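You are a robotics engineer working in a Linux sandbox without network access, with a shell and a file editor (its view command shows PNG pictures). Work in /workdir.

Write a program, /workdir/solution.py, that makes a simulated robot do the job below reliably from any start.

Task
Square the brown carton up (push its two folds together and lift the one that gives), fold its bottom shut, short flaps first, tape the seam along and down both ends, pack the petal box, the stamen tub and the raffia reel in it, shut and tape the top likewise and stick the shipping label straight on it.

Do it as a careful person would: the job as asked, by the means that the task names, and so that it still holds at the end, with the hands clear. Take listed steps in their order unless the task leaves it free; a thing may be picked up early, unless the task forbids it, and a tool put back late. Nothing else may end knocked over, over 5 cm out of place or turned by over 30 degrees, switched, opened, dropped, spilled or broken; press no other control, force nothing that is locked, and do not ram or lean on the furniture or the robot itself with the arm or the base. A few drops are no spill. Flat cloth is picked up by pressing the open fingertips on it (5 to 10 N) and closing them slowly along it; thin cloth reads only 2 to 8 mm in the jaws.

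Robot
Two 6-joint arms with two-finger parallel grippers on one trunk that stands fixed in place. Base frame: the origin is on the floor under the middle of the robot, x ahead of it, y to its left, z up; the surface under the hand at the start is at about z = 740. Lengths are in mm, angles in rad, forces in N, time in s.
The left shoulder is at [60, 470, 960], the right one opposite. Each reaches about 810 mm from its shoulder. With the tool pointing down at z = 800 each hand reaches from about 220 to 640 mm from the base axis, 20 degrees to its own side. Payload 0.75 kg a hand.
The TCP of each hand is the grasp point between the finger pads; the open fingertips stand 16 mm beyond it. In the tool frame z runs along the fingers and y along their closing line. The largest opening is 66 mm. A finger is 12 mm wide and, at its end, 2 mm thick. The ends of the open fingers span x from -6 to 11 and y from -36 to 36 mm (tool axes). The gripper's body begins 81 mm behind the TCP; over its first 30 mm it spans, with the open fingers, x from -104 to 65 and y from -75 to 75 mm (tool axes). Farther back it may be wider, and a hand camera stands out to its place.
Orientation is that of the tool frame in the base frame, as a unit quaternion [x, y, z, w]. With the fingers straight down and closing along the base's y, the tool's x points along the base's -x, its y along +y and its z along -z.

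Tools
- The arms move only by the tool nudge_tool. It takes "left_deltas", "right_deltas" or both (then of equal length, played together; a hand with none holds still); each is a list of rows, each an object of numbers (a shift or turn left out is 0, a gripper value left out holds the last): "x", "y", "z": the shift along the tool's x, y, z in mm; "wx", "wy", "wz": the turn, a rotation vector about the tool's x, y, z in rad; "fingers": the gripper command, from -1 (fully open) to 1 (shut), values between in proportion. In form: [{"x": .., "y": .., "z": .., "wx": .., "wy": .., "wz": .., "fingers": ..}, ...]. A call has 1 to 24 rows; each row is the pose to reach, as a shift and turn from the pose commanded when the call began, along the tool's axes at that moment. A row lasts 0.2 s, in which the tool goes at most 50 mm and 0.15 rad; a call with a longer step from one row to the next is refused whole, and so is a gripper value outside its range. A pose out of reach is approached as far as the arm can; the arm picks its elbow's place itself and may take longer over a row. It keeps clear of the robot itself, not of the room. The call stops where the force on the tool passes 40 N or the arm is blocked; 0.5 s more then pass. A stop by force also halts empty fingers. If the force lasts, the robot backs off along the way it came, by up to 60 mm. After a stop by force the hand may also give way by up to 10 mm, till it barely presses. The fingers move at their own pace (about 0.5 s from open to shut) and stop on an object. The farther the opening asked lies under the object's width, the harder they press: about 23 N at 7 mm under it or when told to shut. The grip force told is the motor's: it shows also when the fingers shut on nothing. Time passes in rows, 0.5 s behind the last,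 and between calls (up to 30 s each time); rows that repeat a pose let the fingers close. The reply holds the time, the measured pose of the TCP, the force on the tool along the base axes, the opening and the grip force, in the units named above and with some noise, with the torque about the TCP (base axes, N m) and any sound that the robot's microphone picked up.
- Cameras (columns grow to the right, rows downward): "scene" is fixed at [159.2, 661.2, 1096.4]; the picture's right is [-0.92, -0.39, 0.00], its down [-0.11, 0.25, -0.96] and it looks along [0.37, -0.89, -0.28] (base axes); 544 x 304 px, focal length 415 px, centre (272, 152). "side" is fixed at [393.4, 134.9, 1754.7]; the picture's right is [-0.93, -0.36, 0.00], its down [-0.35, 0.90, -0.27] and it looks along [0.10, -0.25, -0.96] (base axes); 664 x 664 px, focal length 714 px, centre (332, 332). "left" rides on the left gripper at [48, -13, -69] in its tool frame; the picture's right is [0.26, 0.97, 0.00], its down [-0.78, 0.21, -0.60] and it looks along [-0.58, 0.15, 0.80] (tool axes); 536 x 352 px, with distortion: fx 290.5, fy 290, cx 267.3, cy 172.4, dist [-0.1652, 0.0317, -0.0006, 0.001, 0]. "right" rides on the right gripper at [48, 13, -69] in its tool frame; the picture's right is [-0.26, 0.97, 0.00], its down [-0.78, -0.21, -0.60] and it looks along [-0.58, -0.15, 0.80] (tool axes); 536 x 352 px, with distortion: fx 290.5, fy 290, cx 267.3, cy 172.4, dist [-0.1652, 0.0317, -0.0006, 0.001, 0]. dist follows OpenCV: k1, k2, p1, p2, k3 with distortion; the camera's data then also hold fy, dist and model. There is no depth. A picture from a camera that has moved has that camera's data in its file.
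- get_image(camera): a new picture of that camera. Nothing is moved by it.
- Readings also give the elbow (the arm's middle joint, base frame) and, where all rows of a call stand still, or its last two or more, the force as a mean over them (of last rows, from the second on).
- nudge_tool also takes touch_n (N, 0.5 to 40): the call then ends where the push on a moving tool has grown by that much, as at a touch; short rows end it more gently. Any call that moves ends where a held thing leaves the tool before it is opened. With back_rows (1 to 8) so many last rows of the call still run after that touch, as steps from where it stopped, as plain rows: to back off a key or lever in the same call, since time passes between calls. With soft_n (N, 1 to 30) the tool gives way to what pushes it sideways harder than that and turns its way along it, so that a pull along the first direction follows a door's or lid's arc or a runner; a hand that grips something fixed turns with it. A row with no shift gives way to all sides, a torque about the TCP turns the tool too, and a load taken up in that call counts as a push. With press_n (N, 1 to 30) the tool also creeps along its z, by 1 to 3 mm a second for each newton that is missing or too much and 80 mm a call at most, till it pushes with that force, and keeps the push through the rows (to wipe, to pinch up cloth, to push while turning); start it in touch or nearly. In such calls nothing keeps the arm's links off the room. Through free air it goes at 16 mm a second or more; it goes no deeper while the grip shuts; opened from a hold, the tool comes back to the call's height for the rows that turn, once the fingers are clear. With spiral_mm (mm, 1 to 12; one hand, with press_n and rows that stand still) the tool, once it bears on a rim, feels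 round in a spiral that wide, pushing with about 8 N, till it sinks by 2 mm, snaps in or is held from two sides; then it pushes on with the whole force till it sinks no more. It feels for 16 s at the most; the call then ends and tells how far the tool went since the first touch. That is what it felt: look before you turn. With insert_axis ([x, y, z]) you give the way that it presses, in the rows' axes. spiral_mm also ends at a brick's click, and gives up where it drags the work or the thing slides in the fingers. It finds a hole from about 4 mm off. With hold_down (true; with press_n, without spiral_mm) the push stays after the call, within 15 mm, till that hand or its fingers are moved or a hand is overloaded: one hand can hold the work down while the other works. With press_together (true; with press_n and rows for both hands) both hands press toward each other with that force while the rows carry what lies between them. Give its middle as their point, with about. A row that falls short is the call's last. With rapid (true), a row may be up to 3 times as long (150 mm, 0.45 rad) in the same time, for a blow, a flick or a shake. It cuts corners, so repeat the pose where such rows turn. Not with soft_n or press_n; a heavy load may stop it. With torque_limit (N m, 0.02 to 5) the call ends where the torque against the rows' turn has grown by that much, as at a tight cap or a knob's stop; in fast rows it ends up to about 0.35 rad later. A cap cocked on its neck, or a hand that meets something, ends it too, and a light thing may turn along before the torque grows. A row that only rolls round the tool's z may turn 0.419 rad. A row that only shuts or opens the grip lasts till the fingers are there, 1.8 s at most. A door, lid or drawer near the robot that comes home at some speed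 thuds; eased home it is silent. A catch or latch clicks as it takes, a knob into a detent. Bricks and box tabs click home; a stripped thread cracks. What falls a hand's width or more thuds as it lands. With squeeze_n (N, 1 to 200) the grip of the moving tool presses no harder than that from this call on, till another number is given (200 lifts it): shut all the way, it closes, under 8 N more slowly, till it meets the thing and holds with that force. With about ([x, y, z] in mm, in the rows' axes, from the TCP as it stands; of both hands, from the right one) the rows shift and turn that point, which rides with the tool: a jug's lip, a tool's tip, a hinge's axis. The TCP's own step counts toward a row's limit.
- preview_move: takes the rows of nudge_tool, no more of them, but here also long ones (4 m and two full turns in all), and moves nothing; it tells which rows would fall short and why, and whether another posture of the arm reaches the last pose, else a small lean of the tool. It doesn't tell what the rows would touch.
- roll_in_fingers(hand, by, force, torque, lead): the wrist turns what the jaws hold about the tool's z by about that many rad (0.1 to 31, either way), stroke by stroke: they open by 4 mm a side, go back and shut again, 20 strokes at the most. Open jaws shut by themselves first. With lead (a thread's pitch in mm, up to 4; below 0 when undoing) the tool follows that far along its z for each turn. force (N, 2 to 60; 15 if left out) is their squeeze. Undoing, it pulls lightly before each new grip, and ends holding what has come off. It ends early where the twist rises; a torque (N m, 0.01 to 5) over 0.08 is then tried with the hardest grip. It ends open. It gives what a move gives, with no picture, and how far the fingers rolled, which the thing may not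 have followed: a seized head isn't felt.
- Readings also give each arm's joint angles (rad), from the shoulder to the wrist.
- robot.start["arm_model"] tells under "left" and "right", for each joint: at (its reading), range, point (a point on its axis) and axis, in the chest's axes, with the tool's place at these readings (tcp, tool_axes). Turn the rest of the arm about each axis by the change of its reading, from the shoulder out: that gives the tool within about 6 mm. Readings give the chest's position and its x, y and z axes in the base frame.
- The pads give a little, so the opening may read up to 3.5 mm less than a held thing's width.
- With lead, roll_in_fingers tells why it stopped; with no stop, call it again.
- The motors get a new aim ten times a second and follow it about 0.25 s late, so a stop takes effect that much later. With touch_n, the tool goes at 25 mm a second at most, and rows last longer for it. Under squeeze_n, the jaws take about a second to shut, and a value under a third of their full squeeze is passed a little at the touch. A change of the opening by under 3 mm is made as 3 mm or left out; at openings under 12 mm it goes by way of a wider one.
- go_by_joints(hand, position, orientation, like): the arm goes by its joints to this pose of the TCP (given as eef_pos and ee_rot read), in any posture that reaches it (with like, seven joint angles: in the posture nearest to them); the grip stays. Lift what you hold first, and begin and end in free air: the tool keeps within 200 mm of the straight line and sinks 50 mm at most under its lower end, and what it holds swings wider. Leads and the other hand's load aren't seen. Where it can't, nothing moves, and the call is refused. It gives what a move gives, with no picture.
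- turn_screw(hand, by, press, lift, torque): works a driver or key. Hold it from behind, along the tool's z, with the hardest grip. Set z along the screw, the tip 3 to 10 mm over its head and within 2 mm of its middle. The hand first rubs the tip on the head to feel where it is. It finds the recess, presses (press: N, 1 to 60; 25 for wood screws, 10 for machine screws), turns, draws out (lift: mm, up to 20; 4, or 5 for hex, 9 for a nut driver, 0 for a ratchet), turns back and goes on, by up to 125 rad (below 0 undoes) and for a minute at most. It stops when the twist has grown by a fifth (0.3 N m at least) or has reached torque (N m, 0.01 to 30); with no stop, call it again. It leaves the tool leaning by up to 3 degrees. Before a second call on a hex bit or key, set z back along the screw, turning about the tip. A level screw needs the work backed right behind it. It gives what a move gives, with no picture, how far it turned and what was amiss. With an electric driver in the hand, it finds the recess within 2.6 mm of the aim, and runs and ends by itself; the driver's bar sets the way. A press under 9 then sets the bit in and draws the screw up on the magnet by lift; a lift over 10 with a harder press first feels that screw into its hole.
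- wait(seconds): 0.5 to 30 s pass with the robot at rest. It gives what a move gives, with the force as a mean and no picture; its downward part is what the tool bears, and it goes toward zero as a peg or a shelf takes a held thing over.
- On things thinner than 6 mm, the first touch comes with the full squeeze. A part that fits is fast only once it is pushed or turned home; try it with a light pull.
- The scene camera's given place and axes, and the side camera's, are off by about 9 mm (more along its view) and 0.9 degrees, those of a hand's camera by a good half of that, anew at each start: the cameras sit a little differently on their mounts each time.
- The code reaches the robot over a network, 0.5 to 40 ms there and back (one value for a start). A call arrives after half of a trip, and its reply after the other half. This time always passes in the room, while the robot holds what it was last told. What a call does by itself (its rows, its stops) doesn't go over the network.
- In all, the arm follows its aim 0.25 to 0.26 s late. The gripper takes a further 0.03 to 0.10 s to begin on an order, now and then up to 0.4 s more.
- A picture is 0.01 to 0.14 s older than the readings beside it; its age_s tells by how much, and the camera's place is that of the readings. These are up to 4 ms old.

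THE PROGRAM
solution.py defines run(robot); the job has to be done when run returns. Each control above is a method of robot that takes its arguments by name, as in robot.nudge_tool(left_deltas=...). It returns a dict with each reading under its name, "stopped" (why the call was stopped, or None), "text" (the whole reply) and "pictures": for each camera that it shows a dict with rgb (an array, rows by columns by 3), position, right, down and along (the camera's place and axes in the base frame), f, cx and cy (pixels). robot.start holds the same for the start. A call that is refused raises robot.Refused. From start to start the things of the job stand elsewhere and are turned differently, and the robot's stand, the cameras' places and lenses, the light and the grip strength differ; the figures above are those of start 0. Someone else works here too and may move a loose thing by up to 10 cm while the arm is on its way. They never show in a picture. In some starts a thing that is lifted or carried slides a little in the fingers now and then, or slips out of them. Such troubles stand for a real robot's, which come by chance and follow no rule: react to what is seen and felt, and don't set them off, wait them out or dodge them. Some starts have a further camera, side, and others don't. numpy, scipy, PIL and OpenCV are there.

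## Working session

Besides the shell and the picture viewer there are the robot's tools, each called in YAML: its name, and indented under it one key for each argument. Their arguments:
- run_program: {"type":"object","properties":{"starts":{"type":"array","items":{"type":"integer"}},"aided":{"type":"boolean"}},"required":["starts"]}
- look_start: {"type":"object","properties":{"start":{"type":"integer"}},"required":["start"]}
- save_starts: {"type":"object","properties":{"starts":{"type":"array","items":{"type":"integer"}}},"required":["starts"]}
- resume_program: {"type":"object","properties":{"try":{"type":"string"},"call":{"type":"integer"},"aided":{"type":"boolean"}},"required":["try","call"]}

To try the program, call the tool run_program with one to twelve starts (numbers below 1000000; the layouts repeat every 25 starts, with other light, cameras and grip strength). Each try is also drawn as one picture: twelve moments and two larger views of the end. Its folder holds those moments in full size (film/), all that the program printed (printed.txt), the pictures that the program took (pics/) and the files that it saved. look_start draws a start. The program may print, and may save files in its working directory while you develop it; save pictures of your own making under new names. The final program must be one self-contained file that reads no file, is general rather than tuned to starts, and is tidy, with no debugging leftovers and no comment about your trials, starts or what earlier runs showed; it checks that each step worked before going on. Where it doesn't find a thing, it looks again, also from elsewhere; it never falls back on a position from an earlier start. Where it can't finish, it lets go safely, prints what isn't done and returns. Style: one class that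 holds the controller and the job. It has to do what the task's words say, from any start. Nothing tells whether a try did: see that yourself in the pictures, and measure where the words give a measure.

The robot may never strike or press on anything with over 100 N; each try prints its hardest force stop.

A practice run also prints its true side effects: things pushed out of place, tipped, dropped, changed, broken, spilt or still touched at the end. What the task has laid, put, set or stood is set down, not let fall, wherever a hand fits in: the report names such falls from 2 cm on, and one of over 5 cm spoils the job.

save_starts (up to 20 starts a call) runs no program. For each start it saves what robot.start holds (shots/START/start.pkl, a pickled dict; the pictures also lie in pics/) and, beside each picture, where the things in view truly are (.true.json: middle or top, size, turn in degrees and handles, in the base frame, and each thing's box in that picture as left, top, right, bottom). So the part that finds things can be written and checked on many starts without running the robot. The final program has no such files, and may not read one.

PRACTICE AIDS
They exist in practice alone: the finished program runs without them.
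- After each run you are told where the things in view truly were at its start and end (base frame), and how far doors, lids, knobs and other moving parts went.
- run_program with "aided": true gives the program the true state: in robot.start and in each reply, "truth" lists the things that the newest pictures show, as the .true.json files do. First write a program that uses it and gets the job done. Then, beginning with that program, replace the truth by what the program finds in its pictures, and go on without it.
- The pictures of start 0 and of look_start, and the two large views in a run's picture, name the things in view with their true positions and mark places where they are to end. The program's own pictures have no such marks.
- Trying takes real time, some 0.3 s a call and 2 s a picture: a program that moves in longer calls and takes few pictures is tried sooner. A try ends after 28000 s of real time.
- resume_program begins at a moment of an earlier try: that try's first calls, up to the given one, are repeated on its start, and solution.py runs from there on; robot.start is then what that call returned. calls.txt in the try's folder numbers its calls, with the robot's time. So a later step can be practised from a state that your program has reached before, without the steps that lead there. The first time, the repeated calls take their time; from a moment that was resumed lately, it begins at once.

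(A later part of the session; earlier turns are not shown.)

```bash
cd /workdir; ls; ls dev dev/job; wc -l dev/job/*.py dev/wrap.py
```

```text
dev
pics
runs
shots
solution.py
start0
tmp
dev:
b.sh
clear.py
e1.py
e10.py
e11.py
e12.py
e13.py
e14.py
e15.py
e16.py
e17.py
e18.py
e19.py
e2.py
e20.py
e21.py
e22.py
e23.py
e24.py
e25.py
e26.py
e27.py
e28.py
e29.py
e3.py
e30.py
e31.py
e32.py
e4.py
e5.py
e6.py
e7.py
e8.py
e9.py
f1.py
f2.py
f3.py
f4.py
f5.py
g.py
h.py
job
lib.py
mk.sh
mock.py
off.py
v.py
wrap.py
z.py

dev/job:
a_geom.py
b_core.py
c_square.py
d_stand.py
e_close.py
  259 dev/job/a_geom.py
  374 dev/job/b_core.py
   65 dev/job/c_square.py
   93 dev/job/d_stand.py
  165 dev/job/e_close.py
   56 dev/wrap.py
 1012 total
```

```bash
cd /workdir; cat dev/job/a_geom.py
```

```text
"""Squares a flat carton, shuts and tapes its bottom, packs it, shuts and tapes its top and labels it."""
import itertools

import cv2
import numpy as np
from scipy.spatial.transform import Rotation

HANDS, OTHER = ('left', 'right'), {'left': 'right', 'right': 'left'}
OPEN, SHUT = -1.0, 1.0
TABLE = 740.0


# ---------------------------------------------------------------- geometry (mm, degrees)

def vec(*values):
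    return np.array(values, float)


def unit(v):
    return np.asarray(v, float) / np.linalg.norm(v)


def sin(degrees):
    return np.sin(np.radians(degrees))


def cos(degrees):
    return np.cos(np.radians(degrees))


def wrap(degrees, period=360.0):
    return (degrees + period / 2) % period - period / 2


def heading(v):
    return np.degrees(np.arctan2(v[1], v[0]))


def rx(a):
    c, s = cos(a), sin(a)
    return np.array([[1, 0, 0], [0, c, -s], [0, s, c]])


def ry(a):
    c, s = cos(a), sin(a)
    return np.array([[c, 0, s], [0, 1, 0], [-s, 0, c]])


def rz(a):
    c, s = cos(a), sin(a)
    return np.array([[c, -s, 0], [s, c, 0], [0, 0, 1]])


def rotvec(R):
    return Rotation.from_matrix(R).as_rotvec()


def rotmat(w):
    return Rotation.from_rotvec(w).as_matrix()


def frame(z, x):
    """The frame with this z axis whose x axis is nearest to x."""
    z = unit(z)
    x = unit(np.asarray(x, float) - z * np.dot(x, z))
    return np.column_stack([x, np.cross(z, x), z])


UP = vec(0, 0, 1)
DOWN = frame(-UP, [-1, 0, 0])


def by_tip(place, R, side=0.0):
    """The pose that has the fingers' end, `side` mm along their closing line, at a place."""
    return place - R @ vec(0, side, 16), R


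def tool(azimuth, tilt, roll=0.0):
    """Fingers leaning from straight down toward an azimuth, camera underneath, then rolled."""
    return rz(azimuth) @ ry(-tilt) @ DOWN @ rz(roll)


def jaws(opening):
    """The gripper command for an opening."""
    return 1 - opening / 33


# ---------------------------------------------------------------- the arms (joint angles in rad)

SHOULDER = {'left': vec(60, 470, 960), 'right': vec(60, -470, 960)}
MIRROR = {'left': -1.0, 'right': 1.0}
UPPER_ARM, FOREARM, HAND_LENGTH = vec(59.55, 0, 300), 300.0, 199.7
LOWEST = vec(-3.054, -1.815, 0.035, -3.054, -1.8326, -3.054)
HIGHEST = vec(3.054, 1.2217, 3.1067, 3.054, 2.199, 3.054)
FRICTION_BAND = vec(4, 16, 8, 2, 3, 1.5) * 1e-3
STIFFNESS = vec(165, 320, 350, 90, 170, 15) * 1e3
SAG_PER_TORQUE = vec(0, 3.6, 1.9, 15, 13, 0) * 1e-6
FLANGE = ry(90)
CAMERA_PLACE = {'left': vec(48, -13, -69), 'right': vec(48, 13, -69)}
CAMERA_AXES = {'left': frame([-0.5767, 0.1545, 0.8022], [0.2588, 0.9659, 0]),
               'right': frame([-0.5767, -0.1545, 0.8022], [-0.2588, 0.9659, 0])}


def chain(hand, q):
    """The TCP, the tool's axes, and a point and the direction of each joint's axis."""
    m, a = MIRROR[hand], np.degrees(q)
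    waist = rz(m * a[0])
    upper = waist @ ry(a[1])
    fore = upper @ ry(a[2] - 90)
    rolled = fore @ rx(m * a[3])
    R = rolled @ ry(a[4]) @ rx(m * a[5]) @ FLANGE
    shoulder = SHOULDER[hand]
    elbow = shoulder + upper @ UPPER_ARM
    wrist = elbow + FOREARM * fore[:, 0]
    points = np.array([shoulder, shoulder, elbow, wrist, wrist, wrist])
    axes = np.array([m * UP, waist[:, 1], waist[:, 1], m * fore[:, 0], rolled[:, 1], m * R[:, 2]])
    return wrist + HAND_LENGTH * R[:, 2], R, points, axes


def forward(hand, q):
    return chain(hand, q)[:2]


def inverse(hand, p, R, near):
    """The joint angles for a pose in the wrist posture nearest to `near`; None if the arm is too short."""
    m, d = MIRROR[hand], p - HAND_LENGTH * R[:, 2] - SHOULDER[hand]
    reach, upper = np.linalg.norm(d), np.linalg.norm(UPPER_ARM)
    if not 50 < reach < upper + FOREARM:
        return None
    waist, rise = np.arctan2(d[1], d[0]), np.arctan2(d[2], np.hypot(d[0], d[1]))
    at_shoulder = np.arccos((upper ** 2 + reach ** 2 - FOREARM ** 2) / (2 * upper * reach))
    at_wrist = np.arccos((FOREARM ** 2 + reach ** 2 - upper ** 2) / (2 * FOREARM * reach))
    shoulder = np.pi / 2 - rise - at_shoulder - np.arctan2(UPPER_ARM[0], UPPER_ARM[2])
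    pitch = at_wrist - rise
    M = (rz(np.degrees(waist)) @ ry(np.degrees(pitch))).T @ R @ FLANGE.T
    postures = [vec(m * waist, shoulder, pitch + np.pi / 2 - shoulder, m * np.arctan2(s * M[1, 0], -s * M[2, 0]),
                    s * np.arccos(np.clip(M[0, 0], -1, 1)), m * np.arctan2(s * M[0, 1], s * M[0, 2])) for s in (1, -1)]
    return min(postures, key=lambda q: np.abs(q - near).sum())


def droop(hand, q, push):
    """How far the soft joints rest from their command under the arm's weight while the TCP exerts `push`."""
    p, R, points, axes = chain(hand, q)
    shoulder, elbow, wrist = points[1:4]
    weights = [(7.8, (shoulder + elbow) / 2, 2), (7.4, (elbow + wrist) / 2, 3), (7.8, wrist + 90 * R[:, 2], 6)]
    own = sum((np.cross(at - points, -weight * UP) * axes).sum(1) * (np.arange(6) < joints)
              for weight, at, joints in weights)
    return own * SAG_PER_TORQUE - (np.cross(p - points, push) * axes).sum(1) / STIFFNESS


# ---------------------------------------------------------------- the things, as lists of convex solids

LENGTH, WIDTH, CARD = 240.0, 170.0, 3.7
FLAP, SLOT = 86.0, 3.3
HINGE = (50.7, 47.0)
SIDE, END = (WIDTH + CARD) / 2, (LENGTH + CARD) / 2
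CUBE = np.array([[x, y, z] for x in (-.5, .5) for y in (-.5, .5) for z in (-.5, .5)])


def carton_plates(corner, flaps):
    """The carton's plates about its middle: long walls along x, the tube along z, `corner` degrees between the walls.

    `flaps` holds how far the flaps are folded in, at the +z end and then the -z end, for the sides -y, +x, +y, -x.
    """
    long, short = vec(LENGTH, 0, 0), WIDTH * vec(cos(corner), sin(corner), 0)
    plates = []
    for side, (edge, middle) in enumerate([(long, -short / 2), (short, long / 2), (-long, short / 2), (-short, -long / 2)]):
        along = unit(edge)
        out, hinge = vec(along[1], -along[0], 0), HINGE[side % 2]
        middle = middle + out * CARD / 2
        plates.append(middle + CUBE @ np.array([edge, CARD * out, 2 * hinge * UP]))
        for end, angle in ((1, flaps[side]), (-1, flaps[4 + side])):
            way, normal = end * cos(angle) * UP - sin(angle) * out, end * sin(angle) * UP + cos(angle) * out
            plates.append(middle + end * hinge * UP + FLAP / 2 * way
                          + CUBE @ np.array([edge - 2 * SLOT * along, CARD * normal, FLAP * way]))
    return np.array(plates)


def lying_pose(x, y, yaw, corner):
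    """The middle and axes of the tube lying on a long wall, given that wall's middle; +z is the carton's bottom."""
    axes = rz(yaw) @ np.array([[0, 0, -1], [-1, 0, 0], [0, 1, 0]])
    return vec(x, y, TABLE + CARD) + axes @ vec(cos(corner), sin(corner), 0) * WIDTH / 2, axes


def lying_solids(lying):
    middle, axes = lying_pose(*lying)
    return middle + carton_plates(lying[3], np.zeros(8)) @ axes.T


# ---------------------------------------------------------------- pictures

FOCAL, CANVAS, BLOOM = 290.0, (620, 400), 0.6
CENTRE = vec(*CANVAS) / 2
FINGERS = ([(0, 108), (222, 102), (228, 140), (100, 400), (0, 400)], [(388, 158), (425, 152), (620, 255), (620, 400), (420, 400)])


def project(camera, points):
    place, axes = camera
    local = (points - place) @ axes
    return CENTRE + FOCAL * local[..., :2] / np.maximum(local[..., 2:], 15.0)


def unproject(camera, pixels, height):
    """Where the rays through these pixels meet a level plane."""
    place, axes = camera
    pixels = np.asarray(pixels, float)
    rays = np.concatenate([(pixels - CENTRE) / FOCAL, np.ones_like(pixels[..., :1])], -1) @ axes.T
    return place + rays * (height - place[2]) / np.minimum(rays[..., 2:], -1e-3)


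def sample(image, pixels):
    grid = pixels.astype(np.float32).reshape(len(pixels), -1, 2)
    return cv2.remap(image, grid[..., 0], grid[..., 1], cv2.INTER_LINEAR).reshape(pixels.shape[:-1])


def silhouette(camera, solids, shrink=4):
    cover = np.zeros((CANVAS[1] // shrink, CANVAS[0] // shrink), np.uint8)
    for pixels in np.round(project(camera, solids) * 16 / shrink).astype(np.int32):
        cv2.fillConvexPoly(cover, cv2.convexHull(pixels), 1, shift=4)
    return cover > 0


def outline(camera, solids, spacing=7.0):
    """Points on the solids' joint outline: two vertex numbers, the share between them, and the outward normal."""
    corners = project(camera, solids).astype(np.float32)
    cover, marks = np.zeros(CANVAS[::-1], np.uint8), []
    for k, pixels in enumerate(corners):
        hull = cv2.convexHull(pixels, returnPoints=False)[:, 0]
        cv2.fillConvexPoly(cover, np.round(pixels[hull] * 16).astype(np.int32), 1, shift=4)
        for i, j in zip(hull, np.roll(hull, -1)):
            step = pixels[j] - pixels[i]
            count = min(int(np.hypot(*step) / spacing + 0.6), 80)
            if count:
                normal = vec(step[1], -step[0]) / np.hypot(*step)
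                marks += [(k * len(pixels) + i, k * len(pixels) + j, (n + 0.5) / count, *normal) for n in range(count)]
    marks = np.array(marks).reshape(-1, 5)
    if not len(marks):
        return marks
    beyond = locate(camera, solids, marks) + 2.0 * marks[:, 3:]
    return marks[sample(cover.astype(np.float32), beyond[:, None])[:, 0] < 0.5]


def locate(camera, solids, marks):
    vertices, share = solids.reshape(-1, 3), marks[:, 2:3]
    return project(camera, (1 - share) * vertices[marks[:, 0].astype(int)] + share * vertices[marks[:, 1].astype(int)])


def find_edges(inside, clear, pixels, normals, reach):
    """How far along each normal the nearest step out of `inside` lies; nan where there is none in clear view."""
    steps = np.arange(-reach - 4, reach + 5)
    line = pixels[:, None] + steps[:, None] * normals[:, None]
    level, usable = sample(inside, line), sample(clear, line) > 0.99
    n = 2 * reach + 1
    before, after = level[:, 4:n + 4], level[:, 5:n + 5]
    found = ((before >= 0.5) & (after < 0.5) & (level[:, 2:n + 2] > 0.6) & (level[:, 7:n + 7] < 0.4)
             & usable[:, 2:n + 2] & usable[:, 5:n + 5] & usable[:, 8:n + 8])
    offsets = np.where(found, steps[4:n + 4] + (before - 0.5) / np.maximum(before - after, 1e-3) - BLOOM, np.inf)
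    nearest = offsets[np.arange(len(pixels)), np.abs(offsets).argmin(1)]
    return np.where(np.isfinite(nearest), nearest, np.nan)
```

```bash
cd /workdir; cat dev/job/b_core.py
```

```text
# ---------------------------------------------------------------- the controller and the job

# Joint offsets, shoulder shift, camera shift and camera turn: how far each may be off.
ERROR_SPREAD = np.r_[vec(25, 10, 10, 60, 50, 50) * 1e-3, [10.0] * 3, [5.0] * 3, [0.009] * 3]
# Camera places and spins that show those errors best.
SURVEY = {'right': [(420, -210, 1060, 10), (210, -160, 1060, 20), (230, -210, 1100, -80), (500, -500, 1050, -110),
                    (270, -420, 1040, -100), (260, -480, 1020, 90), (350, -30, 1050, -170), (530, -160, 1060, 180)],
          'left': [(220, -20, 1030, -30), (350, -70, 1060, 170), (500, 180, 1030, -110), (220, 60, 1020, 20),
                   (210, 60, 1090, 50), (470, 30, 1050, 60), (540, 140, 1080, 150), (250, 190, 1270, 120)]}
PARK = {'left': vec(300, 330, 1110), 'right': vec(300, -540, 1110)}
USUAL = vec(0, 0, 1, 0, 1, 0)
SEAM, TURNED = -20.0, 65.0
LONG_FLAP, SHORT_FLAP = {'right': 4, 'left': 6}, {1: 5, -1: 7}
BOX_VIEWS = {'left': [vec(-150, 190, 360), vec(10, 320, 270)], 'right': [vec(-140, -130, 370), vec(30, -300, 280)]}


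class CartonPacker:
    """Holds the arms' controller, the vision and the steps of the job."""

    def __init__(self, robot):
        self.robot = robot
        self.reading = dict(robot.start)
        self.error = {hand: np.zeros(15) for hand in HANDS}
        self.slack = {hand: np.zeros(6) for hand in HANDS}
        self.push = {hand: np.zeros(3) for hand in HANDS}
        self.grip = {hand: OPEN for hand in HANDS}
        self.table_tone = {hand: vec(-0.07, 0.0) for hand in HANDS}
        self.joints, self.aim, self.command, self.pinch = {}, {}, {}, {}
        self.anchor(*HANDS)

    # ------------------------------------------------------------ moving

    def call(self, name, **arguments):
        reply = getattr(self.robot, name)(**arguments)
        self.reading.update(reply)
        return reply

    def read_joints(self, hand):
        return np.delete(np.asarray(self.reading[hand + '_joint angles'], float), 2)

    def place_of(self, hand, q):
        p, R = forward(hand, q)
        return p + self.error[hand][6:9], R

    def pose(self, hand):
        """Where the tool truly is."""
        return self.place_of(hand, self.read_joints(hand) + self.error[hand][:6])

    def force(self, hand):
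        return np.asarray(self.reading[hand + '_wrist_force'], float)

    def opening(self, hand):
        return self.reading[hand + '_gripper_width']

    def solve(self, hand, p, R, near=None, margin=0.01):
        """The true joint angles for a pose; None if it is out of reach."""
        q = inverse(hand, p - self.error[hand][6:9], R, self.joints[hand] if near is None else near)
        if q is not None:
            read = q - self.error[hand][:6]
            if (read > LOWEST + margin).all() and (read < HIGHEST - margin).all():
                return q
        return None

    def ease(self, hand, poses, near):
        """How far (rad) a way through poses keeps from the joints' limits, a straight wrist and the robot's own body."""
        least, q = np.inf, near
        for (p0, R0, *_), (p1, R1, *_) in zip(poses, poses[1:] or poses):
            for share in np.linspace(0, 1, 6):
                p, R = p0 + share * (p1 - p0), R0 @ rotmat(share * rotvec(R0.T @ R1))
                before, q = q, self.solve(hand, p, R, q)
                if q is None or (least < np.inf and np.abs(q - before).max() > 1.5):
                    return -1.0
                wrist = p - HAND_LENGTH * R[:, 2]
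                least = min(least, (q - LOWEST).min(), (HIGHEST - q).min(), abs(q[4]), q[2] - 0.35,
                            max(wrist[0] - 50, abs(wrist[1]) - 100) / 150)
        return least

    def easiest(self, hand, ways, enough=0.4):
        """The first of several ways that the arm follows with ease, else the best, and the posture to begin it in."""
        best = (0.0, None, None)
        for way in ways:
            for near in (USUAL, USUAL * vec(1, 1, 1, 1, -1, 1) + vec(0, 0, 0, 1, 0, -1), USUAL * vec(1, 1, 1, 1, -1, 1) - vec(0, 0, 0, 1, 0, -1)):
                ease = min(self.ease(hand, way, near), enough)
                if ease > best[0]:
                    best = ease, way, self.solve(hand, *way[0][:2], near)
                if ease == enough:
                    return best[1:]
        if best[1] is None:
            raise RuntimeError(f'a place is out of the {hand} arm\'s reach')
        return best[1:]

    def order(self, hand, q, slack):
        """The joint command under which the arm comes to rest at the true angles q."""
        asked = q - self.error[hand][:6] + FRICTION_BAND * slack - droop(hand, q, self.push[hand])
        return np.clip(asked, LOWEST + 0.003, HIGHEST - 0.003)

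    def anchor(self, *hands):
        """Takes the measured pose of a hand in free air as its aim, which clears any drift."""
        for hand in hands:
            self.joints[hand] = self.read_joints(hand) + self.error[hand][:6]
            self.aim[hand] = self.pose(hand)
            self.command[hand] = forward(hand, self.order(hand, self.joints[hand], self.slack[hand]))

    def travel(self, hand, p, R, near=USUAL):
        """Goes through free air by the joints."""
        q = self.solve(hand, p, R, near)
        if q is None:
            raise RuntimeError(f'a place is out of the {hand} arm\'s reach')
        slack = np.clip((q - self.joints[hand]) / 0.004, -1, 1)
        asked = self.order(hand, q, slack)
        place, axes = forward(hand, asked)
        self.call('go_by_joints', hand=hand, position=place.tolist(), like=np.insert(asked, 2, 0).tolist(),
                  orientation=Rotation.from_matrix(axes).as_quat().tolist())
        self.joints[hand], self.aim[hand], self.command[hand], self.slack[hand] = q, (p, R), (place, axes), slack

    def stations(self, hand, state, goal, count):
        """The states of one arm, row by row, on its way to a waypoint: joint angles, or (place, axes, grip)."""
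        (p0, R0), q0 = state['aim'], state['joints']
        for k in range(1, count + 1):
            if isinstance(goal, np.ndarray):
                q, grip = q0 + (goal - q0) * k / count, state['grip']
                aim = self.place_of(hand, q)
            else:
                p, R, grip = goal
                aim = p0 + (p - p0) * k / count, R0 @ rotmat(rotvec(R0.T @ R) * k / count)
                q = self.solve(hand, *aim, state['joints'])
                if q is None:
                    raise RuntimeError(f'a place is out of the {hand} arm\'s reach')
            slack = np.clip(state['slack'] + (q - state['joints']) / 0.004, -1, 1)
            state = dict(aim=aim, joints=q, slack=slack, grip=grip, command=forward(hand, self.order(hand, q, slack)))
            yield state

    def rows(self, ways, step, turn):
        """Cuts the hands' waypoints, which they pass together, into rows that the robot accepts."""
        rows = [{hand: {key: getattr(self, key)[hand] for key in ('aim', 'joints', 'slack', 'grip', 'command')} for hand in ways}]
        for index in range(max(map(len, ways.values()))):
            goals, count = {}, 1.0
            for hand, way in ways.items():
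                state, goal = rows[-1][hand], way[index] if index < len(way) else ()
                if isinstance(goal, np.ndarray):
                    count = max(count, np.abs(goal - state['joints']).max() / 0.08 * 35 / step)
                else:
                    kept = (*state['aim'], state['grip'])
                    goal = [old if new is None else new for new, old in zip((*goal, None, None, None), kept)]
                    count = max(count, np.linalg.norm(goal[0] - kept[0]) / step,
                                np.degrees(np.linalg.norm(rotvec(kept[1].T @ goal[1]))) / turn)
                goals[hand] = goal
            count = int(np.ceil(count - 1e-9))
            for states in zip(*[self.stations(hand, rows[-1][hand], goals[hand], count) for hand in ways]):
                last, jumps = rows[-1], {}
                for hand, state in zip(ways, states):
                    (p0, R0), (p1, R1) = last[hand]['command'], state['command']
                    jumps[hand] = p0, R0, p1 - p0, rotvec(R0.T @ R1)
                parts = 1 + int(max(max(np.linalg.norm(d) / 49, np.linalg.norm(w) / 0.148) for _, _, d, w in jumps.values()))
                rows += [{hand: {**state, 'command': (p + d * k / parts, R @ rotmat(w * k / parts))}
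                          for (hand, (p, R, d, w)), state in zip(jumps.items(), states)} for k in range(1, parts + 1)]
        return rows[1:]

    def move(self, left=None, right=None, step=35.0, turn=7.0, **options):
        """Moves one or both hands through waypoints; tells whether they got through without a stop."""
        ways = {hand: way if isinstance(way, list) else [way] for hand, way in zip(HANDS, (left, right)) if way is not None}
        rows = self.rows(ways, step, turn)
        for first in range(0, len(rows), 24):
            part, deltas = rows[first:first + 24], {}
            for hand in ways:
                p0, R0 = self.command[hand]
                deltas[hand + '_deltas'] = [
                    dict(zip(('x', 'y', 'z', 'wx', 'wy', 'wz', 'fingers'), map(float, (
                        *(row[hand]['command'][0] - p0) @ R0, *rotvec(R0.T @ row[hand]['command'][1]), row[hand]['grip']))))
                    for row in part]
            reply = self.call('nudge_tool', **deltas, **options)
            for hand in ways:
                for key, value in part[-1][hand].items():
                    getattr(self, key)[hand] = value
            if reply['stopped'] or 'out of reach' in reply['text']:
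                for hand in ways:
                    self.slack[hand] = np.zeros(6)
                self.anchor(*ways)
                return False
        return True

    def set_grip(self, hand, grip):
        if grip != self.grip[hand]:
            self.move(**{hand: [(None, None, grip)] * 3})

    def settle(self, within, **goals):
        """Moves through free air and makes up for what the soft joints fall short by."""
        self.move(**goals, step=10)
        for _ in range(4):
            self.anchor(*goals)
            if all(np.linalg.norm(self.aim[hand][0] - goal[0]) < within for hand, goal in goals.items()):
                return
            self.move(**goals, step=10)

    def back_off(self, hand, distance, grip=None, rise=0.0):
        """Lets go and draws the hand back along its fingers, then up."""
        self.push[hand] = np.zeros(3)
        p, R = self.aim[hand]
        p = p - distance * R[:, 2]
        self.move(**{hand: [(None, None, grip)] * (0 if grip is None else 3) + [(p, R), (p + rise * UP, R)]}, step=20)
        self.anchor(hand)

    # ------------------------------------------------------------ seeing

    def view(self, hand):
        """A picture of a hand's camera, freed of distortion, as brightness and two colour ratios."""
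        picture = self.call('get_image', camera=hand)['pictures'][hand]
        lens = np.array([[picture['f'], 0, picture['cx']], [0, picture['fy'], picture['cy']], [0, 0, 1]])
        ideal = np.array([[FOCAL, 0, CENTRE[0]], [0, FOCAL, CENTRE[1]], [0, 0, 1]])
        grid = cv2.initUndistortRectifyMap(lens, np.asarray(picture['dist']), None, ideal, CANVAS, cv2.CV_32FC1)
        rgb = cv2.remap(cv2.GaussianBlur(picture['rgb'].astype(np.float32), (0, 0), 0.7), *grid, cv2.INTER_LINEAR)
        free = np.ones(CANVAS[::-1], np.float32)
        for wedge in FINGERS:
            cv2.fillPoly(free, [np.array(wedge, np.int32)], 0)
        free = free[:, ::int(-MIRROR[hand])] * (cv2.remap(np.ones(picture['rgb'].shape[:2], np.float32), *grid, cv2.INTER_LINEAR) > 0.99)
        light, logs = rgb.mean(2), np.log(rgb + 4)
        q = self.read_joints(hand)
        p, R = forward(hand, q)
        axes = np.column_stack([picture['right'], picture['down'], picture['along']])
        return dict(hand=hand, joints=q, mount=((picture['position'] - p) @ R, R.T @ axes), light=light,
                    tone=logs[..., ::2] - logs[..., 1:2], free=free, clear=free * (light > 30))

    def camera(self, view, error=None):
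        """The true place and axes of the camera that took a view."""
        error = self.error[view['hand']] if error is None else error
        p, R = forward(view['hand'], view['joints'] + error[:6])
        return p + error[6:9] + R @ (view['mount'][0] + error[9:12]), R @ view['mount'][1] @ rotmat(error[12:15])

    def aim_camera(self, hand, place, target, spin):
        """The tool pose that has the camera at a place with the target in the gap between the fingers."""
        R = frame(target - place, [-sin(spin), cos(spin), 0]) @ rx(-10) @ CAMERA_AXES[hand].T
        return place - R @ CAMERA_PLACE[hand], R

    def look_from(self, hand, place, target):
        """Takes a view from a place, with the hand spun as little as its reach allows."""
        for spin in sorted(range(-90, 91, 15), key=abs):
            pose = self.aim_camera(hand, place, target, heading(place - SHOULDER[hand]) + spin)
            if self.solve(hand, *pose, USUAL, 0.1) is not None:
                break
        self.set_grip(hand, OPEN)
        self.travel(hand, *pose)
        self.call('wait', seconds=0.5)
        return self.view(hand)

    def learn_table_tone(self, views):
        """Takes the table's colour as the reference for a camera, which cancels its colour cast."""
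        hand, tones = views[0]['hand'], []
        pixels = np.mgrid[:CANVAS[0]:4, :CANVAS[1]:4].T
        for view in views:
            x, y, _ = np.moveaxis(unproject(self.camera(view), pixels, TABLE), -1, 0)
            tone, light = view['tone'][::4, ::4], view['light'][::4, ::4]
            tones.append(tone[(view['free'][::4, ::4] > 0) & (light > 45) & (light < 140) & (x > 380) & (x < 680)
                              & (y > -650) & (y < 400) & (np.abs(tone - (-0.07, 0)).max(2) < 0.18)])
        self.table_tone[hand] = np.median(np.concatenate(tones), 0)

    def shows(self, view, colour):
        """Per pixel, from 0 to 1, how much it has the colour of a thing."""
        red, blue = np.moveaxis(view['tone'] - self.table_tone[view['hand']], -1, 0)
        if colour == 'card':
            share = np.minimum((red - blue) / 0.66, -blue / 0.3)
        return np.clip(share, 0, 1).astype(np.float32)

    def fit(self, views, colour, scene, guess, spread, reaches):
        """Fits the outline of a model to the views; `scene(x)` gives its solids and the cameras.

        Returns the parameters, their uncertainty, and how many outline points lie on an edge and how many don't.
        """
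        guess, spread, size = np.asarray(guess, float), np.asarray(spread, float), len(guess)
        maps, x = [self.shows(view, colour) for view in views], np.zeros(size)
        for reach in reaches:
            solids, cameras = scene(guess + x * spread)
            sights, misses, in_view = [], [], 0
            for view, camera, inside in zip(views, cameras, maps):
                marks = outline(camera, solids)
                if len(marks):
                    pixels = locate(camera, solids, marks)
                    offsets = find_edges(inside, view['clear'], pixels, marks[:, 3:], reach)
                    in_view += np.sum(sample(view['clear'], (pixels + 4 * marks[:, 3:])[:, None]) > 0.99)
                    marks = marks[np.isfinite(offsets)]
                    misses += list(offsets[np.isfinite(offsets)])
                sights.append(marks)

            def across(at):
                solids, cameras = scene(guess + at * spread)
                return np.concatenate([(locate(camera, solids, marks) * marks[:, 3:]).sum(1) for camera, marks in zip(cameras, sights)])

            here, misses, change = across(x), np.array(misses), np.zeros(size)
            slope = np.column_stack([(across(x + 0.01 * e) - here) / 0.01 for e in np.eye(size)])
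            for scale in (0.6, 0.4, 0.3, 0.2, 0.2):
                weight = 0.5 / (1 + ((misses - slope @ change) / max(scale * reach, 0.8)) ** 2) ** 2 / max(reach / 6, 1)
                normal = slope.T * weight @ slope + np.eye(size)
                change = np.linalg.solve(normal, slope.T * weight @ misses - x)
            x = x + change
        hits = int(np.sum(np.abs(misses - slope @ change) < 2.5))
        return guess + x * spread, np.sqrt(np.diag(np.linalg.inv(normal))) * spread, hits, max(in_view - hits, 0)

    def measure(self, views, colour, model, guess, spread):
        """Slides and turns a model till it covers the colour best, then fits its outline; None if it doesn't match."""
        cameras = [self.camera(view) for view in views]
        evidence = [((2 * self.shows(view, colour) - 1) * view['clear'])[::4, ::4] for view in views]

        def cover(x):
            solids = model(x)
            return sum(seen[silhouette(camera, solids)].sum() for seen, camera in zip(evidence, cameras))

        x, strides = np.asarray(guess, float), np.diag(spread)[:3]
        for scale in (1.5, 0.7, 0.3):
            for _ in range(8):
                x, before = max([x, *(x + scale * strides), *(x - scale * strides)], key=cover), x
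                if x is before:
                    break
        x, doubt, hits, misses = self.fit(views, colour, lambda at: (model(at), cameras), x, spread, (25, 18, 12, 8, 5, 4))
        log('  seen', colour, x, doubt, hits, misses)
        return x if hits > 0.6 * misses and hits > 15 else None

    def plan_view(self, views, colour, height, cell=5.0):
        """The views laid onto a level plane: a grid of places, and the colour's share there (nan where unseen)."""
        grid = np.stack([*np.meshgrid(np.arange(150, 800, cell), np.arange(-750, 600, cell), indexing='ij')], -1)
        points = np.concatenate([grid, np.full_like(grid[..., :1], height)], -1)
        total, count = 0, 0
        for view in views:
            pixels = project(self.camera(view), points)
            seen = sample(view['clear'], pixels) > 0.99
            total, count = total + seen * sample(self.shows(view, colour), pixels), count + seen
        return grid, np.where(count > 0, total / np.maximum(count, 1), np.nan)

    def spot_flat_carton(self, views):
        """The rough place and turn of the flat carton: the card-coloured oblong with table all round it."""
        grid, share = self.plan_view(views, 'card', TABLE + 10)
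        evidence, best = np.nan_to_num(2 * share - 1).astype(np.float32), (-np.inf,)
        local = (np.mgrid[:121, :121].transpose(1, 2, 0) - 60) * 5.0
        for yaw in range(-45, 46, 5):
            beyond = (np.abs(local @ rz(yaw)[:2, :2]) - (HINGE[0] + FLAP, (LENGTH + WIDTH) / 2)).max(2)
            score = cv2.filter2D(evidence, -1, ((beyond < 0) - 1.0 * (beyond > 0) * (beyond < 35)).astype(np.float32),
                                 borderType=cv2.BORDER_CONSTANT)
            score[grid[..., 0] < 330] = -np.inf
            if score.max() > best[0]:
                best = score.max(), grid.reshape(-1, 2)[score.argmax()], yaw
        return np.r_[best[1] + rz(best[2])[:2, 1] * WIDTH / 2, best[2]]

    def calibrate(self):
        """Finds the flat carton and, from many views of it, each arm's joint offsets and camera mount."""
        self.travel('left', PARK['left'], DOWN)
        views = []
        for place in (vec(250, -150, 1200), vec(250, -350, 1200)):
            self.travel('right', *self.aim_camera('right', place, vec(480, place[1], TABLE), 0))
            views.append(self.view('right'))
        self.learn_table_tone(views)
        rough = self.spot_flat_carton(views)
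        middle, _ = lying_pose(*rough, 2)
        for hand, stations in SURVEY.items():
            for *place, spin in stations:
                pose = self.aim_camera(hand, vec(*place), middle, spin)
                if self.solve(hand, *pose, USUAL, 0.05) is not None:
                    self.travel(hand, *pose)
                    self.call('wait', seconds=0.5)
                    views.append(self.view(hand))
            self.travel(hand, PARK[hand], DOWN)
            self.learn_table_tone([view for view in views if view['hand'] == hand])
        return self.learn_errors(views, rough)

    def learn_errors(self, views, rough):
        def scene(x):
            errors = dict(zip(HANDS, (x[:15], x[15:30])))
            return lying_solids((*x[30:], 2)), [self.camera(view, errors[view['hand']]) for view in views]

        x, doubt, hits, misses = self.fit(views, 'card', scene, np.r_[np.zeros(30), rough], np.r_[ERROR_SPREAD, ERROR_SPREAD, 50, 50, 10],
                                          (50, 50, 35, 25, 16, 10, 6, 4, 3, 3))
        self.error = dict(zip(HANDS, (x[:15], x[15:30])))
        self.anchor(*HANDS)
        self.lying = np.r_[x[30:], 2.0]
        return x, doubt, hits, misses
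```

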